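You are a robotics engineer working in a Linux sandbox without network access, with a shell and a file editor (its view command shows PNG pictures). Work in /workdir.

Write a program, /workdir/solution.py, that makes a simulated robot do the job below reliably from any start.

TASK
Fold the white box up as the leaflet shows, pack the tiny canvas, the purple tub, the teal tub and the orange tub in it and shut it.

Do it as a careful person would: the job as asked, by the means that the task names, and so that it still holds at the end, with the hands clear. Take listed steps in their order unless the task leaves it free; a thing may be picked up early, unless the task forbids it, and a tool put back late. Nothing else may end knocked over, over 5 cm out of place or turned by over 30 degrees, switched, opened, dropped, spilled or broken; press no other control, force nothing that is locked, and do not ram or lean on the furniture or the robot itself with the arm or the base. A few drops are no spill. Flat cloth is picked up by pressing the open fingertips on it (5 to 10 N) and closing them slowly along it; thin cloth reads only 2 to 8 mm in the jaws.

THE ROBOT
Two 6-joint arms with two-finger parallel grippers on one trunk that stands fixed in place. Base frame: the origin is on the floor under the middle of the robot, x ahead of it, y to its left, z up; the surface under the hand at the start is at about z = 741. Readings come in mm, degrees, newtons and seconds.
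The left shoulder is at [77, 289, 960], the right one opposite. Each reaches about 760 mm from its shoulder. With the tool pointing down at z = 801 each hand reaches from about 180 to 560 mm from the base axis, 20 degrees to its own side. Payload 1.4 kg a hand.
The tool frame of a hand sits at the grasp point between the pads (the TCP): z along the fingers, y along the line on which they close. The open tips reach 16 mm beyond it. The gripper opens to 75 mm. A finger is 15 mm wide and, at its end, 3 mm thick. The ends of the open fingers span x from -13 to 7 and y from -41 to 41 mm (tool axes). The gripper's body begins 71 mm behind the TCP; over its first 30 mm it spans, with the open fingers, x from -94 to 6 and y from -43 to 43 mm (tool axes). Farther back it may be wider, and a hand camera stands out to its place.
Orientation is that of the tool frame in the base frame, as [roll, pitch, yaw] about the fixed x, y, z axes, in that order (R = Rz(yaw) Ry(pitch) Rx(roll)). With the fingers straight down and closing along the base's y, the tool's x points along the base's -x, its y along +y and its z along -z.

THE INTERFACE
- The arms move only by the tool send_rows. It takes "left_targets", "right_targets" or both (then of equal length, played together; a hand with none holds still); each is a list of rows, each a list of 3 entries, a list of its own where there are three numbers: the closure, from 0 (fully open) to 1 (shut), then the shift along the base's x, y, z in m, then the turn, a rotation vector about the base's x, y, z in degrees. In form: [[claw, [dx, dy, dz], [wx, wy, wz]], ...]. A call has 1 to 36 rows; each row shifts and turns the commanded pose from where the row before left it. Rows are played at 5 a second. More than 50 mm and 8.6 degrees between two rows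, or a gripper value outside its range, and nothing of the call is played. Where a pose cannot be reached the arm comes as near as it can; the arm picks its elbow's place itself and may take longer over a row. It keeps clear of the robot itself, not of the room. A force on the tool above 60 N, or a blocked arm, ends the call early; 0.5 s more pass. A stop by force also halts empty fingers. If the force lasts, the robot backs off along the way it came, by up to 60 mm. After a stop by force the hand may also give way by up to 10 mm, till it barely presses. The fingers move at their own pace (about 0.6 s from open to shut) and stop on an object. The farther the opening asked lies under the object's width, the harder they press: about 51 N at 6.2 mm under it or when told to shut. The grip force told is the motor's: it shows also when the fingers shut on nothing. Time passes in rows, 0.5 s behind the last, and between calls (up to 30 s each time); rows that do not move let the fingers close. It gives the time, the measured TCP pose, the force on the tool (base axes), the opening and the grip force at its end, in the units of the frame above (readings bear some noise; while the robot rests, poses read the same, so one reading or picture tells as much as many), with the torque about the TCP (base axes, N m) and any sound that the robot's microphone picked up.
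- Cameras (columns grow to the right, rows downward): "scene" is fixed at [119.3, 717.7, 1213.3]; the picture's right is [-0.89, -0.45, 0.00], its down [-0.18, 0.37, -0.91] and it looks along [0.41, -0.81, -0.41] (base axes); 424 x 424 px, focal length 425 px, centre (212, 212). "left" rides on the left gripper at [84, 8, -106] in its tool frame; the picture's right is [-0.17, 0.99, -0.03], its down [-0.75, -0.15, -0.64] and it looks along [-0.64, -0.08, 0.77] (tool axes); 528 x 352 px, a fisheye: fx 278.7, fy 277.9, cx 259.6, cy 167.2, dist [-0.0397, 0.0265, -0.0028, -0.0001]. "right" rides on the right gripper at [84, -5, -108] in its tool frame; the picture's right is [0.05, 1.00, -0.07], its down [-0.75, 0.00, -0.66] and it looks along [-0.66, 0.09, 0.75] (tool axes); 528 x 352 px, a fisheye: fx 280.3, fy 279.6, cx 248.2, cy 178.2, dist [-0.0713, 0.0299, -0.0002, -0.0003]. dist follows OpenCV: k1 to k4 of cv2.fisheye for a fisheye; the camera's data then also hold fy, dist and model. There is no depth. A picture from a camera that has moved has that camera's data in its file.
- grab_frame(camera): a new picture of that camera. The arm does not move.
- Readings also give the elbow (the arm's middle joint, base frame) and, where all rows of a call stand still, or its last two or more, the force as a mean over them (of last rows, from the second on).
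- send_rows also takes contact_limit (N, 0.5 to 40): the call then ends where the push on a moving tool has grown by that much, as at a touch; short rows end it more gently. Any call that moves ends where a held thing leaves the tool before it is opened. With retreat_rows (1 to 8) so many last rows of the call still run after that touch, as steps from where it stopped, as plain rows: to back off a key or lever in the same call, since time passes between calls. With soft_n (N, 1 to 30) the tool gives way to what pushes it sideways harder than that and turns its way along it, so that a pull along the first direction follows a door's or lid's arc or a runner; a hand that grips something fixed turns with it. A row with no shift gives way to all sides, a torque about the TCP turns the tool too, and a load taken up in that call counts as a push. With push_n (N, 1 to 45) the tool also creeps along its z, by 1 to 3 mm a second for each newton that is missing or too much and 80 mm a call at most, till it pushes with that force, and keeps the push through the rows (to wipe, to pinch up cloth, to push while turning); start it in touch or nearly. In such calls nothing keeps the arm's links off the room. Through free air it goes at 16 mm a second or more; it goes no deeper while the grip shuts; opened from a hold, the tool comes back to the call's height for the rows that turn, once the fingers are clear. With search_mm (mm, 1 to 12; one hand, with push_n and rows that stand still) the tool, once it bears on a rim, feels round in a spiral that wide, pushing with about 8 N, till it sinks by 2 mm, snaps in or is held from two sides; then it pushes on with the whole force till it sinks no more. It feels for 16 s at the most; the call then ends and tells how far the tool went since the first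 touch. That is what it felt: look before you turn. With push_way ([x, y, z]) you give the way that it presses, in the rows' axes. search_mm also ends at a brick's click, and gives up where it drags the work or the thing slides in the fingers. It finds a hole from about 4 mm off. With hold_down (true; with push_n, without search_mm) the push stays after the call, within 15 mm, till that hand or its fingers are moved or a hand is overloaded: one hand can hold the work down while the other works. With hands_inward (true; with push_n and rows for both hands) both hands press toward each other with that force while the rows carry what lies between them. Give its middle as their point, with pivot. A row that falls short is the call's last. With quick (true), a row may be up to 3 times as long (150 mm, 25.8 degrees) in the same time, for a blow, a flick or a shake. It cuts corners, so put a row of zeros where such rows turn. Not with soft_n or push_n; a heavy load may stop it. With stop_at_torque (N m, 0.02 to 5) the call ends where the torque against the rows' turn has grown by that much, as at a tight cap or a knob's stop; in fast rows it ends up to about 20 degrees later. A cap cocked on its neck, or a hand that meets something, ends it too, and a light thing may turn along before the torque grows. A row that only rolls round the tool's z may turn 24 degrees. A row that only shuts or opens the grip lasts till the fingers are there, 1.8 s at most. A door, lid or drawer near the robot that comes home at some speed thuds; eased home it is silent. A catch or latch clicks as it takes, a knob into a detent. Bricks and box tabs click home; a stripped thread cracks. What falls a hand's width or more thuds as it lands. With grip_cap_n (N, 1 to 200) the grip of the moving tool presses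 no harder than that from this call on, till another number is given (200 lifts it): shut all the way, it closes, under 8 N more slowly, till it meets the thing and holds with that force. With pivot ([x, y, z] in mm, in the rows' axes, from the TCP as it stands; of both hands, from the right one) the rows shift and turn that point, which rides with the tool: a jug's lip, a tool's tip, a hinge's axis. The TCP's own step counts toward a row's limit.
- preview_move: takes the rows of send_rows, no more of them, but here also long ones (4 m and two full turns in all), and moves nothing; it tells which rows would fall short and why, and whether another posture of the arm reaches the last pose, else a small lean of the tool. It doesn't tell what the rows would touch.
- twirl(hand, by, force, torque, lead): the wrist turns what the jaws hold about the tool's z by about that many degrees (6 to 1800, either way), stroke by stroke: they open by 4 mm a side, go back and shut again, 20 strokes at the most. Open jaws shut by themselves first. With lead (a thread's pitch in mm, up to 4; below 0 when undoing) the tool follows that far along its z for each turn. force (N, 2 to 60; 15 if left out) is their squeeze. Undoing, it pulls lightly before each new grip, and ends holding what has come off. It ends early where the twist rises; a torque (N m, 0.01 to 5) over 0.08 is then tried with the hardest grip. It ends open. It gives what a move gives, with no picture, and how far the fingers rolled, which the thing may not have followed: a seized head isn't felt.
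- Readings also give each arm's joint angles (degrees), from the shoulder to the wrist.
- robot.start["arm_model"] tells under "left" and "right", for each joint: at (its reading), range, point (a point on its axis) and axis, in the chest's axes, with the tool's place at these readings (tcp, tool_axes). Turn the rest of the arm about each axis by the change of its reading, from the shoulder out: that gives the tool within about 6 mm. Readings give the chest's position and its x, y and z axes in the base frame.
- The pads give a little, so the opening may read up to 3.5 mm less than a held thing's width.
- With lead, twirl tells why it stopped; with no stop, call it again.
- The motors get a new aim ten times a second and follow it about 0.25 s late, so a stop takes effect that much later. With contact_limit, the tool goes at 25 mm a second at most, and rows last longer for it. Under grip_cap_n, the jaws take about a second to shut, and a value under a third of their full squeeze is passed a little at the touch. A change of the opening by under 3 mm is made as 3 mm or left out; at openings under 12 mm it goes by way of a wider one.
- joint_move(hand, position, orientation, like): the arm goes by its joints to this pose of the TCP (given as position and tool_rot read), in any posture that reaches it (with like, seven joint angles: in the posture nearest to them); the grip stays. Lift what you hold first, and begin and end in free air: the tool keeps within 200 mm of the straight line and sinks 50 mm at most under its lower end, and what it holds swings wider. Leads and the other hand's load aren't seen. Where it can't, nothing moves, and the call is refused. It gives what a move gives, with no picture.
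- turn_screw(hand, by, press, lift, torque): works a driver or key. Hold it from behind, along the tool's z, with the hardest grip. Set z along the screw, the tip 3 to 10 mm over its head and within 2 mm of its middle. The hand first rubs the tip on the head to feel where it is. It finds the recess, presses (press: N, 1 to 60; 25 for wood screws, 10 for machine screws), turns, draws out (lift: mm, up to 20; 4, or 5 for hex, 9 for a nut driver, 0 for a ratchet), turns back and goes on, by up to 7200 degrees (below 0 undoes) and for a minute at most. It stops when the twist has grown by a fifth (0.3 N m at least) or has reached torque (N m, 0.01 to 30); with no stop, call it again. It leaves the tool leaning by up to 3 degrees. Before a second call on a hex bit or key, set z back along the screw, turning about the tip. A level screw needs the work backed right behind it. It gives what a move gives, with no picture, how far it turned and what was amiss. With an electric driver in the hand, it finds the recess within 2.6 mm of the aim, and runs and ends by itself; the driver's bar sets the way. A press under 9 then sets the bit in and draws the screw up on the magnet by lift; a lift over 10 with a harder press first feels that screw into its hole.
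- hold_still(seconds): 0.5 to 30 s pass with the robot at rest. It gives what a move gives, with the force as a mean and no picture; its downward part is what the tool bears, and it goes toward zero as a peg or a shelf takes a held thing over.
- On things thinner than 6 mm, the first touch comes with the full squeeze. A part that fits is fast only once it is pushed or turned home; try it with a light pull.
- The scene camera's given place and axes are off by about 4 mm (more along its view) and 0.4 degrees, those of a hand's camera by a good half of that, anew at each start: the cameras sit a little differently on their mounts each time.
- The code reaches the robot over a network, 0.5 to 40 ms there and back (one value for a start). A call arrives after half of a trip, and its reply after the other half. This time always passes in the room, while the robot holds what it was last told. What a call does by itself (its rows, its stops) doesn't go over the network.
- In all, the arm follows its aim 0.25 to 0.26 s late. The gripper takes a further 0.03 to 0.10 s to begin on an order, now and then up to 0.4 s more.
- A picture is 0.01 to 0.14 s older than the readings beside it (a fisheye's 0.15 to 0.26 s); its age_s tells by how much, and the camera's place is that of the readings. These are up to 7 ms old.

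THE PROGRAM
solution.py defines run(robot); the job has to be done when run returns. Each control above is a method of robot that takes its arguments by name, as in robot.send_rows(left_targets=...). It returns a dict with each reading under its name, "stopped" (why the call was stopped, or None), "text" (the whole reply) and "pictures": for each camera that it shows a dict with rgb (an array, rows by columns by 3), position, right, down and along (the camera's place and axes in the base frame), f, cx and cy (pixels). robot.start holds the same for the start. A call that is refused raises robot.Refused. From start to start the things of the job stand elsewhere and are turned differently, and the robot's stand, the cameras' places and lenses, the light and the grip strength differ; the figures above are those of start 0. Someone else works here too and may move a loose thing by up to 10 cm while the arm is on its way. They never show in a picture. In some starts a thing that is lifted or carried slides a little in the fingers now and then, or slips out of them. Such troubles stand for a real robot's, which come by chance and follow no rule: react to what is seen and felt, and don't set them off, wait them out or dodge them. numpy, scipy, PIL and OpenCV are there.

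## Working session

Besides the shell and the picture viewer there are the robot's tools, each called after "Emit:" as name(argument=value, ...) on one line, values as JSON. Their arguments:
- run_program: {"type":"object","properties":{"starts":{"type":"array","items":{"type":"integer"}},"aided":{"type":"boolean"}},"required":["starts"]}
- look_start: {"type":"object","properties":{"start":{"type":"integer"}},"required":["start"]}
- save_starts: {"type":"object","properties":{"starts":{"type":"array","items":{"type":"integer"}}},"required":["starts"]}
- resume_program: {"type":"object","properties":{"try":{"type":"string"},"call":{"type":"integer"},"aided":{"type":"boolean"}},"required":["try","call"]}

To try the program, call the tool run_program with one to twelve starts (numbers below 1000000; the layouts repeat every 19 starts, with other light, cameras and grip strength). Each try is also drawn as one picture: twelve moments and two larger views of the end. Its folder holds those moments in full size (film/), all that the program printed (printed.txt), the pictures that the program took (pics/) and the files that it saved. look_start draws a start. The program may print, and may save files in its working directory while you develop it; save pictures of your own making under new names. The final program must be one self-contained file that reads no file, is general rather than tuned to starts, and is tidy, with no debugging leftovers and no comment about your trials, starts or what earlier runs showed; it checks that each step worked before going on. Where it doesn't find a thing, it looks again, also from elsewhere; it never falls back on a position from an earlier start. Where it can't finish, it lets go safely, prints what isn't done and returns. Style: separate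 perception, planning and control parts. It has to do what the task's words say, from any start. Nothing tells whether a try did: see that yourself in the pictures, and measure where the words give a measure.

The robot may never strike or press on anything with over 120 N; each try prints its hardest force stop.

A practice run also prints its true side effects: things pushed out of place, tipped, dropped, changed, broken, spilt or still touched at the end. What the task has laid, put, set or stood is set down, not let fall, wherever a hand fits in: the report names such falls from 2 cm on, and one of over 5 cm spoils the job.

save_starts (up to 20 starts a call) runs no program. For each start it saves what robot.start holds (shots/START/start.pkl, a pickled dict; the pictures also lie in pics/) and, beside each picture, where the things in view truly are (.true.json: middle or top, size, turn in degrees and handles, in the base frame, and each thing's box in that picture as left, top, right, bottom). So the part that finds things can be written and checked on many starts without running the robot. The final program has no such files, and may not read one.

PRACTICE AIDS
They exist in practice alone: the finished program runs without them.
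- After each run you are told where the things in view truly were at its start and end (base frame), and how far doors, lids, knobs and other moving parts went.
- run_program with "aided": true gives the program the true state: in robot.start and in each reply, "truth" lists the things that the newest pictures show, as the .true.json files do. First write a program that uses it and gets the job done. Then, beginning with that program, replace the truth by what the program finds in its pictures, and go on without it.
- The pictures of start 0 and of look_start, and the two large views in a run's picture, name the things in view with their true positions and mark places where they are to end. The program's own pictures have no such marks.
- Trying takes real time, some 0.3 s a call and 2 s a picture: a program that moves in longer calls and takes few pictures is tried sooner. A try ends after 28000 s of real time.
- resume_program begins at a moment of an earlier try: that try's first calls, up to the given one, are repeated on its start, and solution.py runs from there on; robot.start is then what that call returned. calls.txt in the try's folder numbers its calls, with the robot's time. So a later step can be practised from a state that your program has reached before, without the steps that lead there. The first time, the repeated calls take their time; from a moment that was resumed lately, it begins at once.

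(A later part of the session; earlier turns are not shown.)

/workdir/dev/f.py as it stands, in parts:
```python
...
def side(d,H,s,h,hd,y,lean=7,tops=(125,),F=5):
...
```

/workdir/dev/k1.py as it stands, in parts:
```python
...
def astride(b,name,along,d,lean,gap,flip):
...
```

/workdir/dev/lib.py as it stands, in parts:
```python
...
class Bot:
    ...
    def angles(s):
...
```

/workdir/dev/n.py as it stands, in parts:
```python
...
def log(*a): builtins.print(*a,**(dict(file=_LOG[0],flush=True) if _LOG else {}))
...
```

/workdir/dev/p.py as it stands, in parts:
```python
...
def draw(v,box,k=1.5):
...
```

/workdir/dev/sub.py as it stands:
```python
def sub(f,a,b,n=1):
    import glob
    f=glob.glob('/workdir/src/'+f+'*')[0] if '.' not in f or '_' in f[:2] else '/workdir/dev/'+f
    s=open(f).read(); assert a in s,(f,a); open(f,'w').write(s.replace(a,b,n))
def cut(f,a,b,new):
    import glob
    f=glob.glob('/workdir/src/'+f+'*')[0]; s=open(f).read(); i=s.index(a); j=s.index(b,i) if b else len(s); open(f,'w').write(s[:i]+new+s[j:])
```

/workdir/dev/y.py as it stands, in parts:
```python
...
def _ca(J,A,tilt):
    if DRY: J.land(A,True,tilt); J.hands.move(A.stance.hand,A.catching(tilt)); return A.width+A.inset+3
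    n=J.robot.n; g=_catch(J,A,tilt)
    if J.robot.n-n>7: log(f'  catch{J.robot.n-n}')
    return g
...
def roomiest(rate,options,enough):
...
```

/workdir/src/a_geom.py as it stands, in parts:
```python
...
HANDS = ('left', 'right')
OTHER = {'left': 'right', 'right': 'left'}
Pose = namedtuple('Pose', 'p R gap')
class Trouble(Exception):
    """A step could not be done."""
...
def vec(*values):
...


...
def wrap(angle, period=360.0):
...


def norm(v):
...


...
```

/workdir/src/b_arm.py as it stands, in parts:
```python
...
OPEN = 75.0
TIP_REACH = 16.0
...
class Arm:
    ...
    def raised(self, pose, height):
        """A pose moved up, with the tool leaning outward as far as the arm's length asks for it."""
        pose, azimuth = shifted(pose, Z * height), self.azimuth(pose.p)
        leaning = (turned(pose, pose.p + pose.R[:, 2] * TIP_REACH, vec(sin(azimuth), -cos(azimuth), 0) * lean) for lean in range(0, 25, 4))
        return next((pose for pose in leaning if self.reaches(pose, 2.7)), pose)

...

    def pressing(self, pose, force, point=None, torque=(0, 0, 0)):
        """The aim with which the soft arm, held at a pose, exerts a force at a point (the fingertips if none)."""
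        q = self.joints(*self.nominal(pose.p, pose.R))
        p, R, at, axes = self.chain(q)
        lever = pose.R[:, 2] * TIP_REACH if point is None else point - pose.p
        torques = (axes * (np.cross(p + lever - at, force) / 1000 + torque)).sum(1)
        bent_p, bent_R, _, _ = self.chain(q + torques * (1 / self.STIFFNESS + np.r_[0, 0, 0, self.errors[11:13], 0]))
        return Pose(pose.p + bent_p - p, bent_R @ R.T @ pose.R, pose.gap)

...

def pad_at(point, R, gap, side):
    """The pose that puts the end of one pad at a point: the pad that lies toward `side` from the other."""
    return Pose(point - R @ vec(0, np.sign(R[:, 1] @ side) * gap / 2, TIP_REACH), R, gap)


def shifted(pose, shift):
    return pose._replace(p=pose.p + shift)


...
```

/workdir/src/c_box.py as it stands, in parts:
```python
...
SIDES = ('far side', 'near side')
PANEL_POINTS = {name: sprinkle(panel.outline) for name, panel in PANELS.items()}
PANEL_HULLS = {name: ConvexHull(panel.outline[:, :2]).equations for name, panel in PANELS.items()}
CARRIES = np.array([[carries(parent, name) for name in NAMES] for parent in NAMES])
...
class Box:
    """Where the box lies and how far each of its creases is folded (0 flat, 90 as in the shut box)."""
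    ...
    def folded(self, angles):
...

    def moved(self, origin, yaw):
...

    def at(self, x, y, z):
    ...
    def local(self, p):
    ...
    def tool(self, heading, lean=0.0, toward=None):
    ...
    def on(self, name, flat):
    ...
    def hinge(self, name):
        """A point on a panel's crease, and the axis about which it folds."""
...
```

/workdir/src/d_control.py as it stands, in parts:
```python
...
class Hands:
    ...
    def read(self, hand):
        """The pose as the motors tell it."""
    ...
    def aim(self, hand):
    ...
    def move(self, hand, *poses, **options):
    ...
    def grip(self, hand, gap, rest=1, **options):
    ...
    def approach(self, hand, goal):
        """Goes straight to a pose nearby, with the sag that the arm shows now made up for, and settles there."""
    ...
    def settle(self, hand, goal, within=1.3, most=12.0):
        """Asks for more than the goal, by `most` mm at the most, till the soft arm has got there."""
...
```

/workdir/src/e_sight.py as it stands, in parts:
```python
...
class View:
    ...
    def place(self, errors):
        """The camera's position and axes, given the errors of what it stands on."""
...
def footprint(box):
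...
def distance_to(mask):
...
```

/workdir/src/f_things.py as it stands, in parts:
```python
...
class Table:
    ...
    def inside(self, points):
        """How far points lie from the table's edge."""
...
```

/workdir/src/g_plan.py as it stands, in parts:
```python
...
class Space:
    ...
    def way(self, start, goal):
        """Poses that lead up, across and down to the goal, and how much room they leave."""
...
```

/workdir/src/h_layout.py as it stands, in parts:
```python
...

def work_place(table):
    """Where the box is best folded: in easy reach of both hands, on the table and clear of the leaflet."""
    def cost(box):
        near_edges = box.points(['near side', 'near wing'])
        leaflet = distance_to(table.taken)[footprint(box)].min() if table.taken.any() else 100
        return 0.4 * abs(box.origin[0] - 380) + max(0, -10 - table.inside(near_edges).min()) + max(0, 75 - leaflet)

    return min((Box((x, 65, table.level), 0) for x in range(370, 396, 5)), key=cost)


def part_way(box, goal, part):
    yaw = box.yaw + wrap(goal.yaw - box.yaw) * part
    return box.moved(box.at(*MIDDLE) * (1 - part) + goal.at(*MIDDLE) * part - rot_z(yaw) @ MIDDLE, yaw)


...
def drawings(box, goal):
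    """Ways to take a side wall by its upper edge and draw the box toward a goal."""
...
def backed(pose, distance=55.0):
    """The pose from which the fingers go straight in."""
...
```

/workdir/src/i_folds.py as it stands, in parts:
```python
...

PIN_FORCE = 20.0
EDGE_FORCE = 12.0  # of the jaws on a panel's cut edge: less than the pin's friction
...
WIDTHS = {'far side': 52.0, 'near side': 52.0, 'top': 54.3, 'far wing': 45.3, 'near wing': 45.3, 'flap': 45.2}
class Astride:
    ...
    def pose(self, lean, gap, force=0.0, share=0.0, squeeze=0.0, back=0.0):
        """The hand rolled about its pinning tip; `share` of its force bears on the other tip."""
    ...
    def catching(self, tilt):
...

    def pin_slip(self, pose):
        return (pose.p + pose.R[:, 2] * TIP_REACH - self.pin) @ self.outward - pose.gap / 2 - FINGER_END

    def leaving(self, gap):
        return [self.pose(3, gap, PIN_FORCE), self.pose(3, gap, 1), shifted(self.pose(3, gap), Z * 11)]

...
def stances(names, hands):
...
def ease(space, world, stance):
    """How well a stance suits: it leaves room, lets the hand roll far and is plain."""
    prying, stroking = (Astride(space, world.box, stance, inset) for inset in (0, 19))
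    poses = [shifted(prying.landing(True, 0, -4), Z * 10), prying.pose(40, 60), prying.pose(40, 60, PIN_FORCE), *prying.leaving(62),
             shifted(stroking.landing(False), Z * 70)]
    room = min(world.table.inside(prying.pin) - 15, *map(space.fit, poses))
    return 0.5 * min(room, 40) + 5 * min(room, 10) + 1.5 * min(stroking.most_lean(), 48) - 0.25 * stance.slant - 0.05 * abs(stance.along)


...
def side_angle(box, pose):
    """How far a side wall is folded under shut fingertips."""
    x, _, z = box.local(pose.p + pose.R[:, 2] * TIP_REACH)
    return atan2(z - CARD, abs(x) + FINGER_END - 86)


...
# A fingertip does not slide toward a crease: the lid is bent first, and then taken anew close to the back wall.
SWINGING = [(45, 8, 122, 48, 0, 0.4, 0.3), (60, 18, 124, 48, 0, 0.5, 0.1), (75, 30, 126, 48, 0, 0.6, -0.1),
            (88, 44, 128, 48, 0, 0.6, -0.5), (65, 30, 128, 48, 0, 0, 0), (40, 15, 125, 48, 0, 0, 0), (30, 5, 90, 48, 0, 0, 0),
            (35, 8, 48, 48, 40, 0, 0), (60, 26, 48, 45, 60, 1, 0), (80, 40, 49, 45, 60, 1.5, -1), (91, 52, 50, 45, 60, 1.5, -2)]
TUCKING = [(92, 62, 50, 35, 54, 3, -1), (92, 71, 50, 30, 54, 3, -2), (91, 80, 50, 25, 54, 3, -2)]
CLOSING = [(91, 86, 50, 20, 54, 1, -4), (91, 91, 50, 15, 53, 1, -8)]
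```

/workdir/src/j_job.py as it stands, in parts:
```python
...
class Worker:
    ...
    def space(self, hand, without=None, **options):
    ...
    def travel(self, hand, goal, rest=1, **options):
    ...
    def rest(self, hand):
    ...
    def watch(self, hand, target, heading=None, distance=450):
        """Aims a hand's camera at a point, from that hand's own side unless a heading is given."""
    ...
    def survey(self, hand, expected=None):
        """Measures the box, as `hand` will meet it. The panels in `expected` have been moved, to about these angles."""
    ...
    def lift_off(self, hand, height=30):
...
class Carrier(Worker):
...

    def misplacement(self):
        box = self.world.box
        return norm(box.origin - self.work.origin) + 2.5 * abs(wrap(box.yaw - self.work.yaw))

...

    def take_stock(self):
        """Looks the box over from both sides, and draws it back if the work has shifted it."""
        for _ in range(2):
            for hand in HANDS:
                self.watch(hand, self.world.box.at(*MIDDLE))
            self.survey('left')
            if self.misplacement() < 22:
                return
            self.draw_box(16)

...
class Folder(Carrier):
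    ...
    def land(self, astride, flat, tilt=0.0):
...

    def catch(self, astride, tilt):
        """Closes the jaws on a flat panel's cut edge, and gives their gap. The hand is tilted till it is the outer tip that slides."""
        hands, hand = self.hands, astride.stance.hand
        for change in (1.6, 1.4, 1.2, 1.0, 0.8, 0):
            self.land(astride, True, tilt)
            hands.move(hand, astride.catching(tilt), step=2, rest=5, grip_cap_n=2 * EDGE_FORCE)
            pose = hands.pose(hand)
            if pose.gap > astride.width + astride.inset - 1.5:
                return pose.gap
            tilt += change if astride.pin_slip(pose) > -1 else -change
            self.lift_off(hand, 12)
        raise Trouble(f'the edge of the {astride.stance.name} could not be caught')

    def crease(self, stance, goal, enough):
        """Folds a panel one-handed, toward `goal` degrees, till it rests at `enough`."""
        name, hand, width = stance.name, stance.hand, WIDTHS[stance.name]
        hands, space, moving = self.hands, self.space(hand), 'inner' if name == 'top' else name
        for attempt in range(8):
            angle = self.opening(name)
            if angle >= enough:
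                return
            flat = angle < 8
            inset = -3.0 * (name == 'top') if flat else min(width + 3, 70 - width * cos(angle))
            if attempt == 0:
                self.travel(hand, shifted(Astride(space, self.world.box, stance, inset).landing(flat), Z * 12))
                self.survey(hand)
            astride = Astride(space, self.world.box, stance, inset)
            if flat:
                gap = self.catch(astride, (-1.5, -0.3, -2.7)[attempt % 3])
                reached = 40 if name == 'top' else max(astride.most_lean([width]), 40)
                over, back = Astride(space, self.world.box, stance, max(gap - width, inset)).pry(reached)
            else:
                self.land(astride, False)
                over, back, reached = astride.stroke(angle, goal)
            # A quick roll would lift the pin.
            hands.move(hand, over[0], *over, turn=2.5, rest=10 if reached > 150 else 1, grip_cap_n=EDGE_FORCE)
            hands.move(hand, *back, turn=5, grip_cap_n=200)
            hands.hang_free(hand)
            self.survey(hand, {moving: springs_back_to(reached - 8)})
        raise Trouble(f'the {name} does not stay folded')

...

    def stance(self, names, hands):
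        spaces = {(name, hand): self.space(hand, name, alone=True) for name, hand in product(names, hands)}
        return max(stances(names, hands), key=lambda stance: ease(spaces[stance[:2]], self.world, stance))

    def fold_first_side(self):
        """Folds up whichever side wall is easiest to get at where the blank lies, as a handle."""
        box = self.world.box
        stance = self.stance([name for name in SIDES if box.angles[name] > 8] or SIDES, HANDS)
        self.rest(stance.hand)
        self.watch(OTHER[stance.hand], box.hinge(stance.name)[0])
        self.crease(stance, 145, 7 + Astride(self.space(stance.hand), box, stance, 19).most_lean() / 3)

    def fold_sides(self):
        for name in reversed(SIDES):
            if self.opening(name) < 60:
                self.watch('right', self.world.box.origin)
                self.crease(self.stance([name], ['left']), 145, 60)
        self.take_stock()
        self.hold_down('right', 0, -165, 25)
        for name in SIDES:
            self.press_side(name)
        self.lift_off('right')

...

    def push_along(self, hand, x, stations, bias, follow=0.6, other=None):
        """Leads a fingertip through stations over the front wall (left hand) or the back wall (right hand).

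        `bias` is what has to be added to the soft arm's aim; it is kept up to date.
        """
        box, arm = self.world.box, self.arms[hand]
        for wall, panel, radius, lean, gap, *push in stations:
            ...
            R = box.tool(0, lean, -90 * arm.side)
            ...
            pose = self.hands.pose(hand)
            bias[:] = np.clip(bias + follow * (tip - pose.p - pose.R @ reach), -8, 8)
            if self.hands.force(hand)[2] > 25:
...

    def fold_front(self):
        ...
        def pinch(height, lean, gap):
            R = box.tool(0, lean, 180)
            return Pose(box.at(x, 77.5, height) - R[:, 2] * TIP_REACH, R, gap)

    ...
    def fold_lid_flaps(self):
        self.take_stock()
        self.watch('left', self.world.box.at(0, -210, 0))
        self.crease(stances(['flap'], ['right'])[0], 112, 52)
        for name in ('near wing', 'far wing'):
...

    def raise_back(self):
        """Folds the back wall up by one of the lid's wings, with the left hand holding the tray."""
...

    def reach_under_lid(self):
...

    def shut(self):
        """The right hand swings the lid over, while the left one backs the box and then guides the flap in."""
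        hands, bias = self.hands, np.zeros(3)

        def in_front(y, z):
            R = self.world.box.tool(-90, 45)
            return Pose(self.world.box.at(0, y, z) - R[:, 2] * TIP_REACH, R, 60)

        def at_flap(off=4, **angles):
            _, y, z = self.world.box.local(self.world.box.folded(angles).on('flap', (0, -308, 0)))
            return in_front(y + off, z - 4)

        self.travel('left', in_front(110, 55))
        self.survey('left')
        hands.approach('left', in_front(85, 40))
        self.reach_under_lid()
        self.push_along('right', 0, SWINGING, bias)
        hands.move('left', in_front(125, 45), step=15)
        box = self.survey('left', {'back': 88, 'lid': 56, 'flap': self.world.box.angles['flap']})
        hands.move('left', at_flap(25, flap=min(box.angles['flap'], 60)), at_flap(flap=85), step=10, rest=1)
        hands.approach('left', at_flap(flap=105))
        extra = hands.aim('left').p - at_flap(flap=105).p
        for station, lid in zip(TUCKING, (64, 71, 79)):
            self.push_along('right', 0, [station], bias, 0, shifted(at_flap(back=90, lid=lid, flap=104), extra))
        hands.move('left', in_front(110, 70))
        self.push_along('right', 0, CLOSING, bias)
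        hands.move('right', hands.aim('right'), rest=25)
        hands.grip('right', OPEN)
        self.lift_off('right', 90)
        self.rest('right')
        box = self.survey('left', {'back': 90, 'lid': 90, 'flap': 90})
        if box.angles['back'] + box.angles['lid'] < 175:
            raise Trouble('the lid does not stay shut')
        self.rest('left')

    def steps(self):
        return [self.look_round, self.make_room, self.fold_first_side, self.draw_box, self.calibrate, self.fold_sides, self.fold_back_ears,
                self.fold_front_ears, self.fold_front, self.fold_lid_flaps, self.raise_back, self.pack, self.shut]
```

View /workdir/runs/066_start0/film.png

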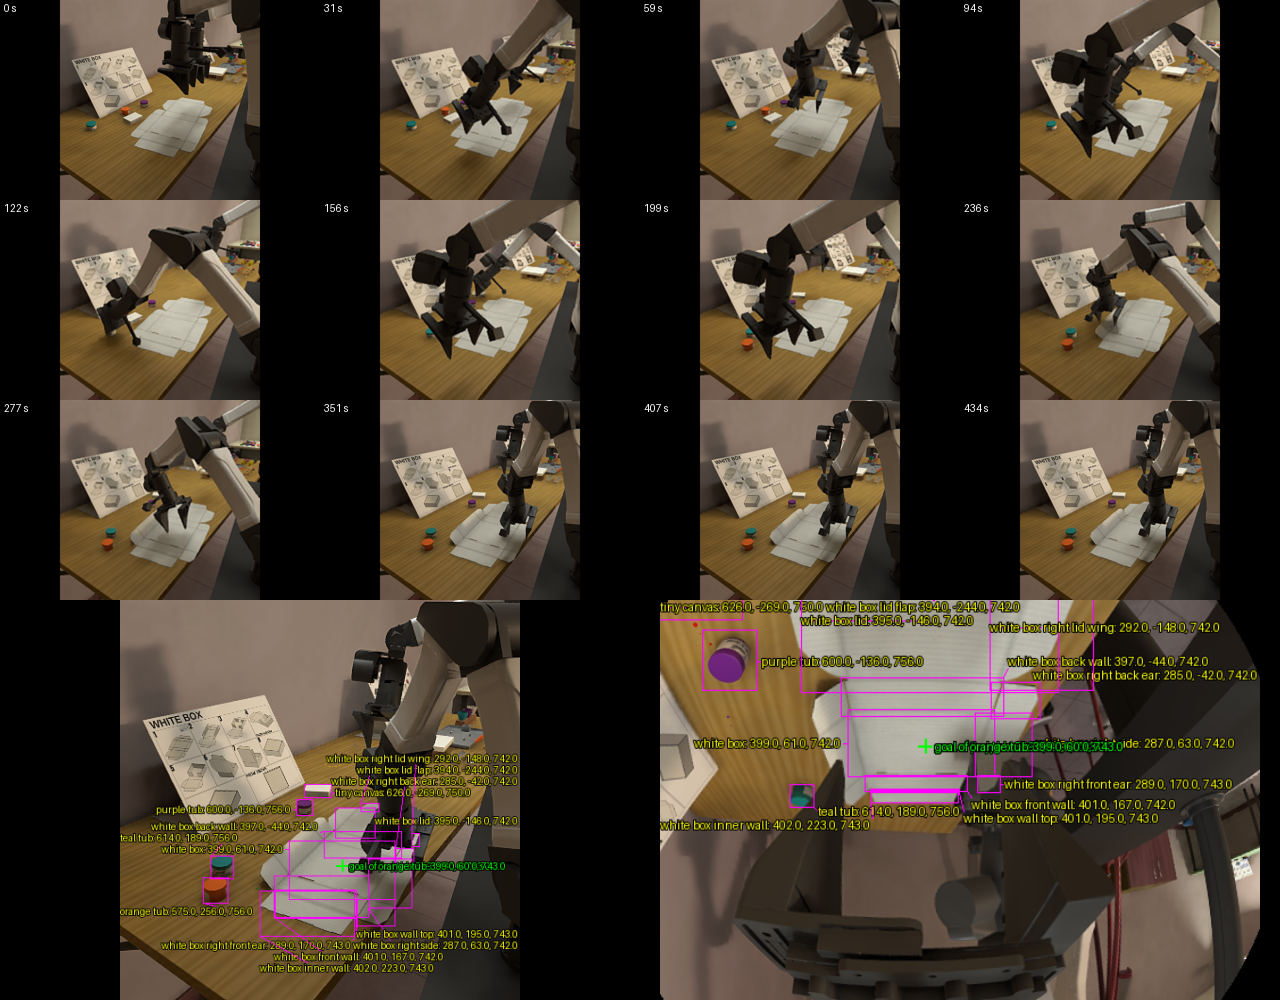

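```bash
cd /workdir/dev; cat > /tmp/e.py <<'E'
from sub import *
cut('h','def work_place(','def part_way(','''def ledge(table, box, name, along=0.0):
    """How much table there is beyond the cut edge of a panel that lies flat."""
    crease, axis = box.hinge(name)
    return table.inside(crease + axis * along + np.cross(Z, axis) * WIDTHS[name])


def snag(width):
    """Above 0 for a ledge on which a finger would catch the table's edge instead of the card's."""
    return 10 - abs(width - 6)


def work_place(table):
    """Where the box is best folded: in easy reach of both hands, on the table and clear of the leaflet."""
    def cost(box):
        widths = [ledge(table, box, name) for name in ('near side', 'near wing')]
        leaflet = distance_to(table.taken)[footprint(box)].min() if table.taken.any() else 100
        return 0.4 * abs(box.origin[0] - 380) + max(0, 75 - leaflet) + sum(max(0, snag(width) + 8, -2 * (width + 26)) for width in widths)

    return min((Box((x, 65, table.level), 0) for x in range(370, 396, 5)), key=cost)


''')
s=open('../src/i_folds.py').read(); w=[l for l in s.split('\n') if l.startswith('WIDTHS')][0]; sub('i',w+'\n',''); sub('c',"PANEL_POINTS =",w+"\nPANEL_POINTS =")
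sub('i',"    room = min(world.table.inside(prying.pin) - 15, *map(space.fit, poses))\n","""    room = min(world.table.inside(prying.pin) - 10, *map(space.fit, poses))
    if world.box.angles[stance.name] < FLAT:
        room = min(room, 5 - snag(ledge(world.table, world.box, stance.name, stance.along)) * 3)
""")
sub('i',"PIN_FORCE = 20.0","FLAT = 8.0  # a panel that stands open by less gives a finger no hold under it\nPIN_FORCE = 20.0"); sub('j',"flat = angle < 8","flat = angle < FLAT"); sub('j',"box.angles[name] > 8]","box.angles[name] > FLAT]")
cut('i','    def pin_slip(','    def leaving(','')
cut('j','    def misplacement(','    def take_stock(','''    def draw_toward(self, goal):
        """Takes the box by a side wall and draws it toward a place."""
        hands, spaces = self.hands, {hand: self.space(hand, alone=True) for hand in HANDS}
        (hand, wall, take, draw, leave, drawn), _ = roomiest(
            lambda way: min(map(spaces[way.hand].freedom, [backed(way.take[0]), *way.take, *way.draw, way.leave, backed(way.leave)])),
            drawings(self.world.box, goal), 12)
        self.rest(OTHER[hand])
        self.travel(hand, backed(take[0], 35))
        hands.approach(hand, take[0])
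        extra = hands.aim(hand).p - take[0].p
        hands.move(hand, *(shifted(pose, extra) for pose in take), step=8, rest=2, grip_cap_n=200)
        hands.move(hand, *draw, step=15, rest=1)
        hands.settle(hand, draw[-1], within=2)
        hands.move(hand, leave, step=8, rest=1)
        hands.move(hand, backed(leave, 35))
        hands.grip(hand, OPEN)
        self.world.box = drawn
        self.watch(OTHER[hand], drawn.origin)
        self.survey(hand, {wall: drawn.angles[wall]})

    def misplacement(self):
        box = self.world.box
        return norm(box.origin - self.work.origin) + 2.5 * abs(wrap(box.yaw - self.work.yaw))

    def draw_box(self, within=24):
        """Draws the box to its work place."""
        for attempt in range(6):
            if self.misplacement() < within + 4 * attempt:
                return
            self.draw_toward(self.work)
        raise Trouble('the box could not be drawn to its work place')

''')
cut('j','    def stance(','    def fold_first_side(','''    def stance(self, names, hands):
        spaces = {(name, hand): self.space(hand, name, alone=True) for name, hand in product(names, hands)}
        return max(stances(names, hands), key=lambda stance: ease(spaces[stance[:2]], self.world, stance))

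    def bare_edge(self, name):
        """Shifts the box if the table's edge lies just beyond that of a flat panel on its near side."""
        for _ in range(3):
            box = self.world.box
            width = ledge(self.world.table, box, name)
            if box.angles[name] >= FLAT or snag(width) < 0:
                return
            x = min(box.origin[0] - width + vec(-12, 24), key=lambda x: abs(x - self.work.origin[0]))
            self.draw_toward(box.moved((x, *self.work.origin[1:]), self.work.yaw))

''')
sub('j',"    def fold_sides(self):\n","    def fold_sides(self):\n        self.bare_edge('near side')\n")
cut('j',"        self.crease(stances(['flap']","    def raise_back","""        self.crease(stances(['flap'], ['right'])[0], 117, 50)
        self.take_stock()
        self.bare_edge('near wing')
        for name in ('near wing', 'far wing'):
            self.watch('left', self.world.box.at(0, -210, 0))
            self.crease(self.stance([name], ['right']), 165, 85)

""")
cut('j','    def catch(','    def crease(','''    def catch(self, astride, tilt):
        """Closes the jaws on a flat panel's cut edge, and gives their gap. The hand is tilted till it is the outer tip that slides."""
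        hands, hand, least = self.hands, astride.stance.hand, astride.width + astride.inset - 1.5
        for change in (1.6, 1.4, 1.2, 1.0, 0.8, 0):
            self.land(astride, True, tilt)
            landed = hands.pose(hand)
            hands.move(hand, astride.catching(tilt), step=2, rest=5, grip_cap_n=2 * EDGE_FORCE)
            closed = hands.pose(hand)
            if closed.gap > least:
                return closed.gap
            pin_slid = (tip_of(closed) - tip_of(landed)) @ astride.outward + (landed.gap - closed.gap) / 2 > 4
            if closed.gap > least - 4:  # the edge is caught, but the pin stands on the panel itself
                astride.pin -= astride.outward * 2
            tilt += change if pin_slid else -change * (closed.gap <= least - 4)
            self.lift_off(hand, 12)
        raise Trouble(f'the edge of the {astride.stance.name} could not be caught')

''')
cut('b','def pad_at(','def shifted(','''def tip_of(pose):
    """The middle between the fingertips."""
    return pose.p + pose.R[:, 2] * TIP_REACH


def with_tip(point, R, gap):
    return Pose(point - R[:, 2] * TIP_REACH, R, gap)


''')
sub('b',"pose.p + pose.R[:, 2] * TIP_REACH, vec(sin","tip_of(pose), vec(sin"); sub('i',"box.local(pose.p + pose.R[:, 2] * TIP_REACH)","box.local(tip_of(pose))")
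sub('b',", point=None, torque=(0, 0, 0))",", point=None)"); sub('b',"(axes * (np.cross(p + lever - at, force) / 1000 + torque)).sum(1)","(axes * np.cross(p + lever - at, force)).sum(1) / 1000")
sub('j',"""            R = box.tool(0, lean, 180)
            return Pose(box.at(x, 77.5, height) - R[:, 2] * TIP_REACH, R, gap)""","            return with_tip(box.at(x, 77.5, height), box.tool(0, lean, 180), gap)")
cut('j','    def shut(','    def steps(','''    def shut(self):
        """The right hand swings the lid over, while the left one backs the box and then guides the flap in."""
        hands, bias = self.hands, np.zeros(3)

        def in_front(y, z, lean=45):
            return with_tip(self.world.box.at(0, y, z), self.world.box.tool(-90, lean), 60)

        def at_flap(off=4, **angles):
            _, y, z = self.world.box.local(self.world.box.folded(angles).on('flap', (0, -308, 0)))
            return in_front(y + off, z - 4)

        self.take_stock()
        self.travel('left', in_front(110, 55, 54))
        self.survey('left')
        hands.approach('left', in_front(84, 42, 54))
        self.reach_under_lid()
        self.push_along('right', 0, SWINGING, bias)
        hands.move('left', in_front(125, 50, 54), step=15)
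        self.push_along('right', 0, TUCKING[:1], bias)
        box = self.survey('left', {'back': 89, 'lid': 58, 'flap': self.world.box.angles['flap']})
        hands.move('left', at_flap(25, flap=min(box.angles['flap'], 60)), at_flap(flap=85), step=10, rest=1)
        hands.approach('left', at_flap(flap=105))
        extra = hands.aim('left').p - at_flap(flap=105).p
        guiding = [at_flap(flap=105), at_flap(back=90, lid=66, flap=105), in_front(68, 72), in_front(72, 61), in_front(77, 60)]
        for station, guide in zip(TUCKING, guiding):
            self.push_along('right', 0, [station], bias, shifted(guide, extra))
        hands.move('left', in_front(110, 80))
        self.push_along('right', 0, CLOSING, bias)
        hands.move('right', hands.aim('right'), rest=25)
        hands.grip('right', OPEN)
        self.lift_off('right', 90)
        self.rest('right')
        box = self.survey('left', {'back': 90, 'lid': 90, 'flap': 90})
        if box.angles['back'] + box.angles['lid'] < 175:
            raise Trouble('the lid does not stay shut')
        self.rest('left')

''')
sub('j',"bias, follow=0.6, other=None","bias, other=None"); sub('j',"bias + follow * (","bias + 0.6 * (")
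cut('i','SWINGING = ',None,'''SWINGING = [(45, 8, 122, 48, 0, 0.4, 0.3), (60, 18, 124, 48, 0, 0.5, 0.1), (75, 30, 126, 48, 0, 0.6, -0.1),
            (88, 44, 128, 48, 0, 0.6, -0.5), (65, 30, 128, 48, 0, 0, 0), (40, 15, 125, 48, 0, 0, 0), (30, 5, 90, 48, 0, 0, 0),
            (38, 10, 55, 48, 40, 0, 0), (60, 26, 53, 45, 56, 1, 0), (80, 40, 50, 45, 56, 1.3, -1), (90, 50, 47, 45, 54, 1.5, -2)]
# From here on the lower fingertip backs the back wall.
TUCKING = [(90, 58, 46, 45, 54, 1.2, -2), (90, 66, 46, 39, 53, 2, -2.5), (90, 73, 46, 33, 52, 2, -2.5),
           (90, 79, 46, 28, 51, 2, -3), (90, 84, 46, 24, 50, 2, -3)]
CLOSING = [(90, 88, 46, 21, 49, 1, -4), (90, 91, 46, 18, 48, 1, -7)]
''')
sub('y.py',"A.catching(tilt)); return","A.catching(tilt)); return")
E
python3 - < /tmp/e.py; ./rs 66 4 shut "TRACE=['shut'];PICS=['scene'];SHOW=['back','lid','flap']"
```

```text
call 596
```

Emit:
resume_program(try="066_start4", call=596, aided=true)

```text
start 4: the program ran to its end; ended at 1062 s after 76 calls; force stops 0; side effects: none; picture: runs/067_start4/film.png
truly, at the start (base frame, mm): white box middle [393.0, 187.0, 742.0], turned -146.0 degrees; tiny canvas middle [573.0, -70.0, 751.0], turned -168.0 degrees; white box inside top [393.0, 186.0, 743.0], turned -146.0 degrees; purple tub middle [585.0, 173.0, 756.0], turned -88.0 degrees; teal tub middle [567.0, -187.0, 755.0], turned 27.0 degrees; orange tub middle [576.0, 95.0, 757.0], turned 100.0 degrees; white box right side middle [300.0, 124.0, 742.0], turned to -0.0 degrees (shut 90.0, open 0.0); white box front wall middle [333.0, 274.0, 742.0], turned to -0.0 degrees (shut 90.0, open 0.0); white box right front ear middle [240.0, 212.0, 742.0], turned to -0.0 degrees (shut 90.0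, open 0.0); white box back wall middle [452.0, 100.0, 742.0], turned to -0.0 degrees (shut 90.0, open 0.0); white box wall top middle [317.0, 298.0, 742.0], turned to -0.0 degrees (shut 90.0, open 0.0); white box right back ear middle [360.0, 37.0, 742.0], turned to 0.0 degrees (shut 90.0, open 0.0); white box inner wall middle [301.0, 321.0, 742.0], turned to -0.0 degrees (shut 90.0, open 0.0); white box left side middle [485.0, 250.0, 742.0], turned to -0.0 degrees (shut 90.0, open 0.0); white box left front ear middle [425.0, 338.0, 742.0], turned to 0.0 degrees (shut 90.0, open 0.0); white box left back ear middle [544.0, 163.0, 742.0], turned to -0.0 degrees (shut 90.0, open 0.0)
truly, at the end (base frame, mm): white box wall top middle [380.0, 153.0, 794.0], turned to 84.7 degrees (shut 90.0, open 0.0); white box front wall middle [380.0, 155.0, 768.0], turned to 89.5 degrees (shut 90.0, open 0.0); white box inner wall middle [380.0, 150.0, 768.0], turned to 94.5 degrees (shut 90.0, open 0.0); white box lid middle [373.0, 72.0, 791.0], turned to 92.6 degrees (shut 90.0, open 0.0); white box right lid wing middle [291.0, 81.0, 770.0], turned to 90.0 degrees (shut 90.0, open 0.0); white box right side middle [288.0, 82.0, 768.0], turned to 90.3 degrees (shut 90.0, open 0.0); white box left side middle [460.0, 69.0, 768.0], turned to 89.4 degrees (shut 90.0, open 0.0); square post middle [410.0, -722.0, 751.0], turned 97.0 degrees; square post middle [469.0, -714.0, 751.0], turned 97.0 degrees; white box back wall middle [367.0, -4.0, 768.0], turned to 89.7 degrees (shut 90.0, open 0.0); primed canvas middle [599.0, -706.0, 788.0], turned -77.0 degrees; wooden rest middle [599.0, -706.0, 767.0], turned -83.0 degrees
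truly, parts that move: white box right side turns from 90 (shut) to 0 (open) degrees: -0 at the start, -0 to 153.7 on the way, 90.3 at the end; white box front wall turns from 90 (shut) to 0 (open) degrees: -0 at the start, -0.1 to 90.5 on the way, 89.5 at the end; white box right front ear turns from 90 (shut) to 0 (open) degrees: -0 at the start, -31.3 to 158 on the way, 89.6 at the end; white box back wall turns from 90 (shut) to 0 (open) degrees: -0 at the start, -0.7 to 90.6 on the way, 89.7 at the end; white box wall top turns from 90 (shut) to 0 (open) degrees: -0 at the start, -0 to 89.2 on the way, 84.7 at the end; white box right back ear turns from 90 (shut) to 0 (open) degrees: 0 at the start, -32 to 165.9 on the way, 91 at the end; white box inner wall turns from 90 (shut) to 0 (open) degrees: -0 at the start, -0 to 128 on the way, 94.5 at the end; white box left side turns from 90 (shut) to 0 (open) degrees: -0 at the start, -0 to 154.4 on the way, 89.4 at the end
```

```bash
cd /workdir/dev; cat > LL <<'E'
#!/bin/bash
# last log, compact trace
cat $(ls -d ../runs/* | tail -1)/log.txt | sed -E 's/ k[0-9]+ / /; s/:[0-9]+ / /; s/\.[0-9]([, \/])/\1/g; s/ +/ /g; s/push_along/pa/; s/ f0//'
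E
chmod +x LL; ./LL
```

```text
shut #596 t986
 s3 376,65/-4 e-2,0 inner=179(-16) 
 s6 376,65/-4 e0,2 inner=179(-13) 
#607 approach l -32,84,41 30,84,41 g60/60 F1,2,0 back=30 lid=-3 flap=56
#611 reach_under_lid r 0,-234,60 g0/0 f36 F2,0,0 back=31 lid=-2 flap=56
#613 pa r -0,-189,134 g0/0 f36 F1,0,-1 back=48 lid=4 flap=56
#615 pa r -1,-133,164 g0/0 f36 F0,0,0 back=67 lid=9 flap=56
#617 pa r 0,-62,170 g0/0 f36 F-2,0,-1 back=85 lid=16 flap=56
#619 pa r -1,0,145 g0/0 f36 F0,-2,0 back=90 lid=41 flap=56
#621 pa r 0,-91,172 g0/0 f36 F2,0,-1 back=73 lid=20 flap=56
#623 pa r -0,-193,135 g0/0 f35 F0,0,0 back=45 lid=9 flap=56
#625 pa r 0,-199,75 g0/0 f36 F1,0,1 back=38 lid=6 flap=56
#627 pa r -0,-186,43 -0,-158,74 g39/40 F0,0,0 back=44 lid=10 flap=56
#629 pa r -0,-149,57 -0,-108,99 g56/56 F0,0,-1 back=68 lid=12 flap=56
#631 pa r -0,-105,52 -0,-63,94 g56/56 F-2,-1,1 back=90 lid=21 flap=56
#633 pa r -0,-86,40 -0,-46,79 g52/54 F0,0,1 back=90 lid=51 flap=56
#635 shut l -32,123,48 30,123,49 g60/60 F-2,0,0 back=90 lid=51 flap=56
#637 pa r -0,-83,37 -0,-43,76 g52/54 F-1,-2,2 back=90 lid=56 flap=56
 s24 376,67/-5 e-1,3 back=90 lid=56 flap=56 fbe=90(-9) 
#642 shut l -34,68,112 28,68,112 g60/60 F0,2,0 back=90 lid=57 flap=83
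#644 approach l -33,62,108 29,62,108 g60/60 F1,2,1 back=90 lid=57 flap=101
#647 pa r -1,-81,36 -0,-41,75 g52/54 F0,-3,1 back=90 lid=60 flap=100
#647 pa l -32,63,108 30,63,108 g60/60 F-1,1,1 back=90 lid=60 flap=100
#649 pa r -0,-81,37 -0,-37,72 g53/53 F-1,-2,0 back=88 lid=70 flap=92
#649 pa l -33,71,88 29,71,88 g60/60 F1,1,1 back=88 lid=70 flap=92
#651 pa r -0,-82,38 -0,-34,67 g53/52 F-2,-2,0 back=87 lid=77 flap=96
#651 pa l -33,71,72 29,72,72 g60/60 F0,2,1 back=87 lid=77 flap=96
#653 pa r -0,-81,38 -0,-33,62 g50/51 f2 F-1,-4,2 back=88 lid=82 flap=94
#653 pa l -33,76,60 29,76,60 g60/60 F-2,1,1 back=88 lid=82 flap=94
#655 pa r -0,-77,39 -0,-29,60 g50/50 F0,-3,2 back=90 lid=82 flap=96
#655 pa l -32,80,58 30,80,59 g60/60 F0,0,0 back=90 lid=82 flap=96
#657 shut l -35,111,77 27,111,77 g60/60 F1,0,0 back=90 lid=82 flap=96
#659 pa r -0,-78,36 -0,-28,55 g50/49 F-2,-1,3 back=90 lid=89 flap=92
#661 pa r -0,-78,37 -0,-30,52 g47/48 f1 F-1,-1,4 back=90 lid=92 flap=88
#663 shut r -0,-78,37 -0,-30,52 g47/48 f1 F0,-1,4 back=90 lid=92 flap=88
#665 shut r 1,-96,31 0,-21,52 g75/75 F-1,-1,1 back=90 lid=93 flap=88
#667 lift_off r -0,-96,120 -0,-21,141 g75/75 F-1,0,0 back=90 lid=93 flap=88
 s40 376,67/-5 e-1,9 inner=179(+8) back=90 lid=93(-3) flap=88(-4) 
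END #672 t1062 real 123
```

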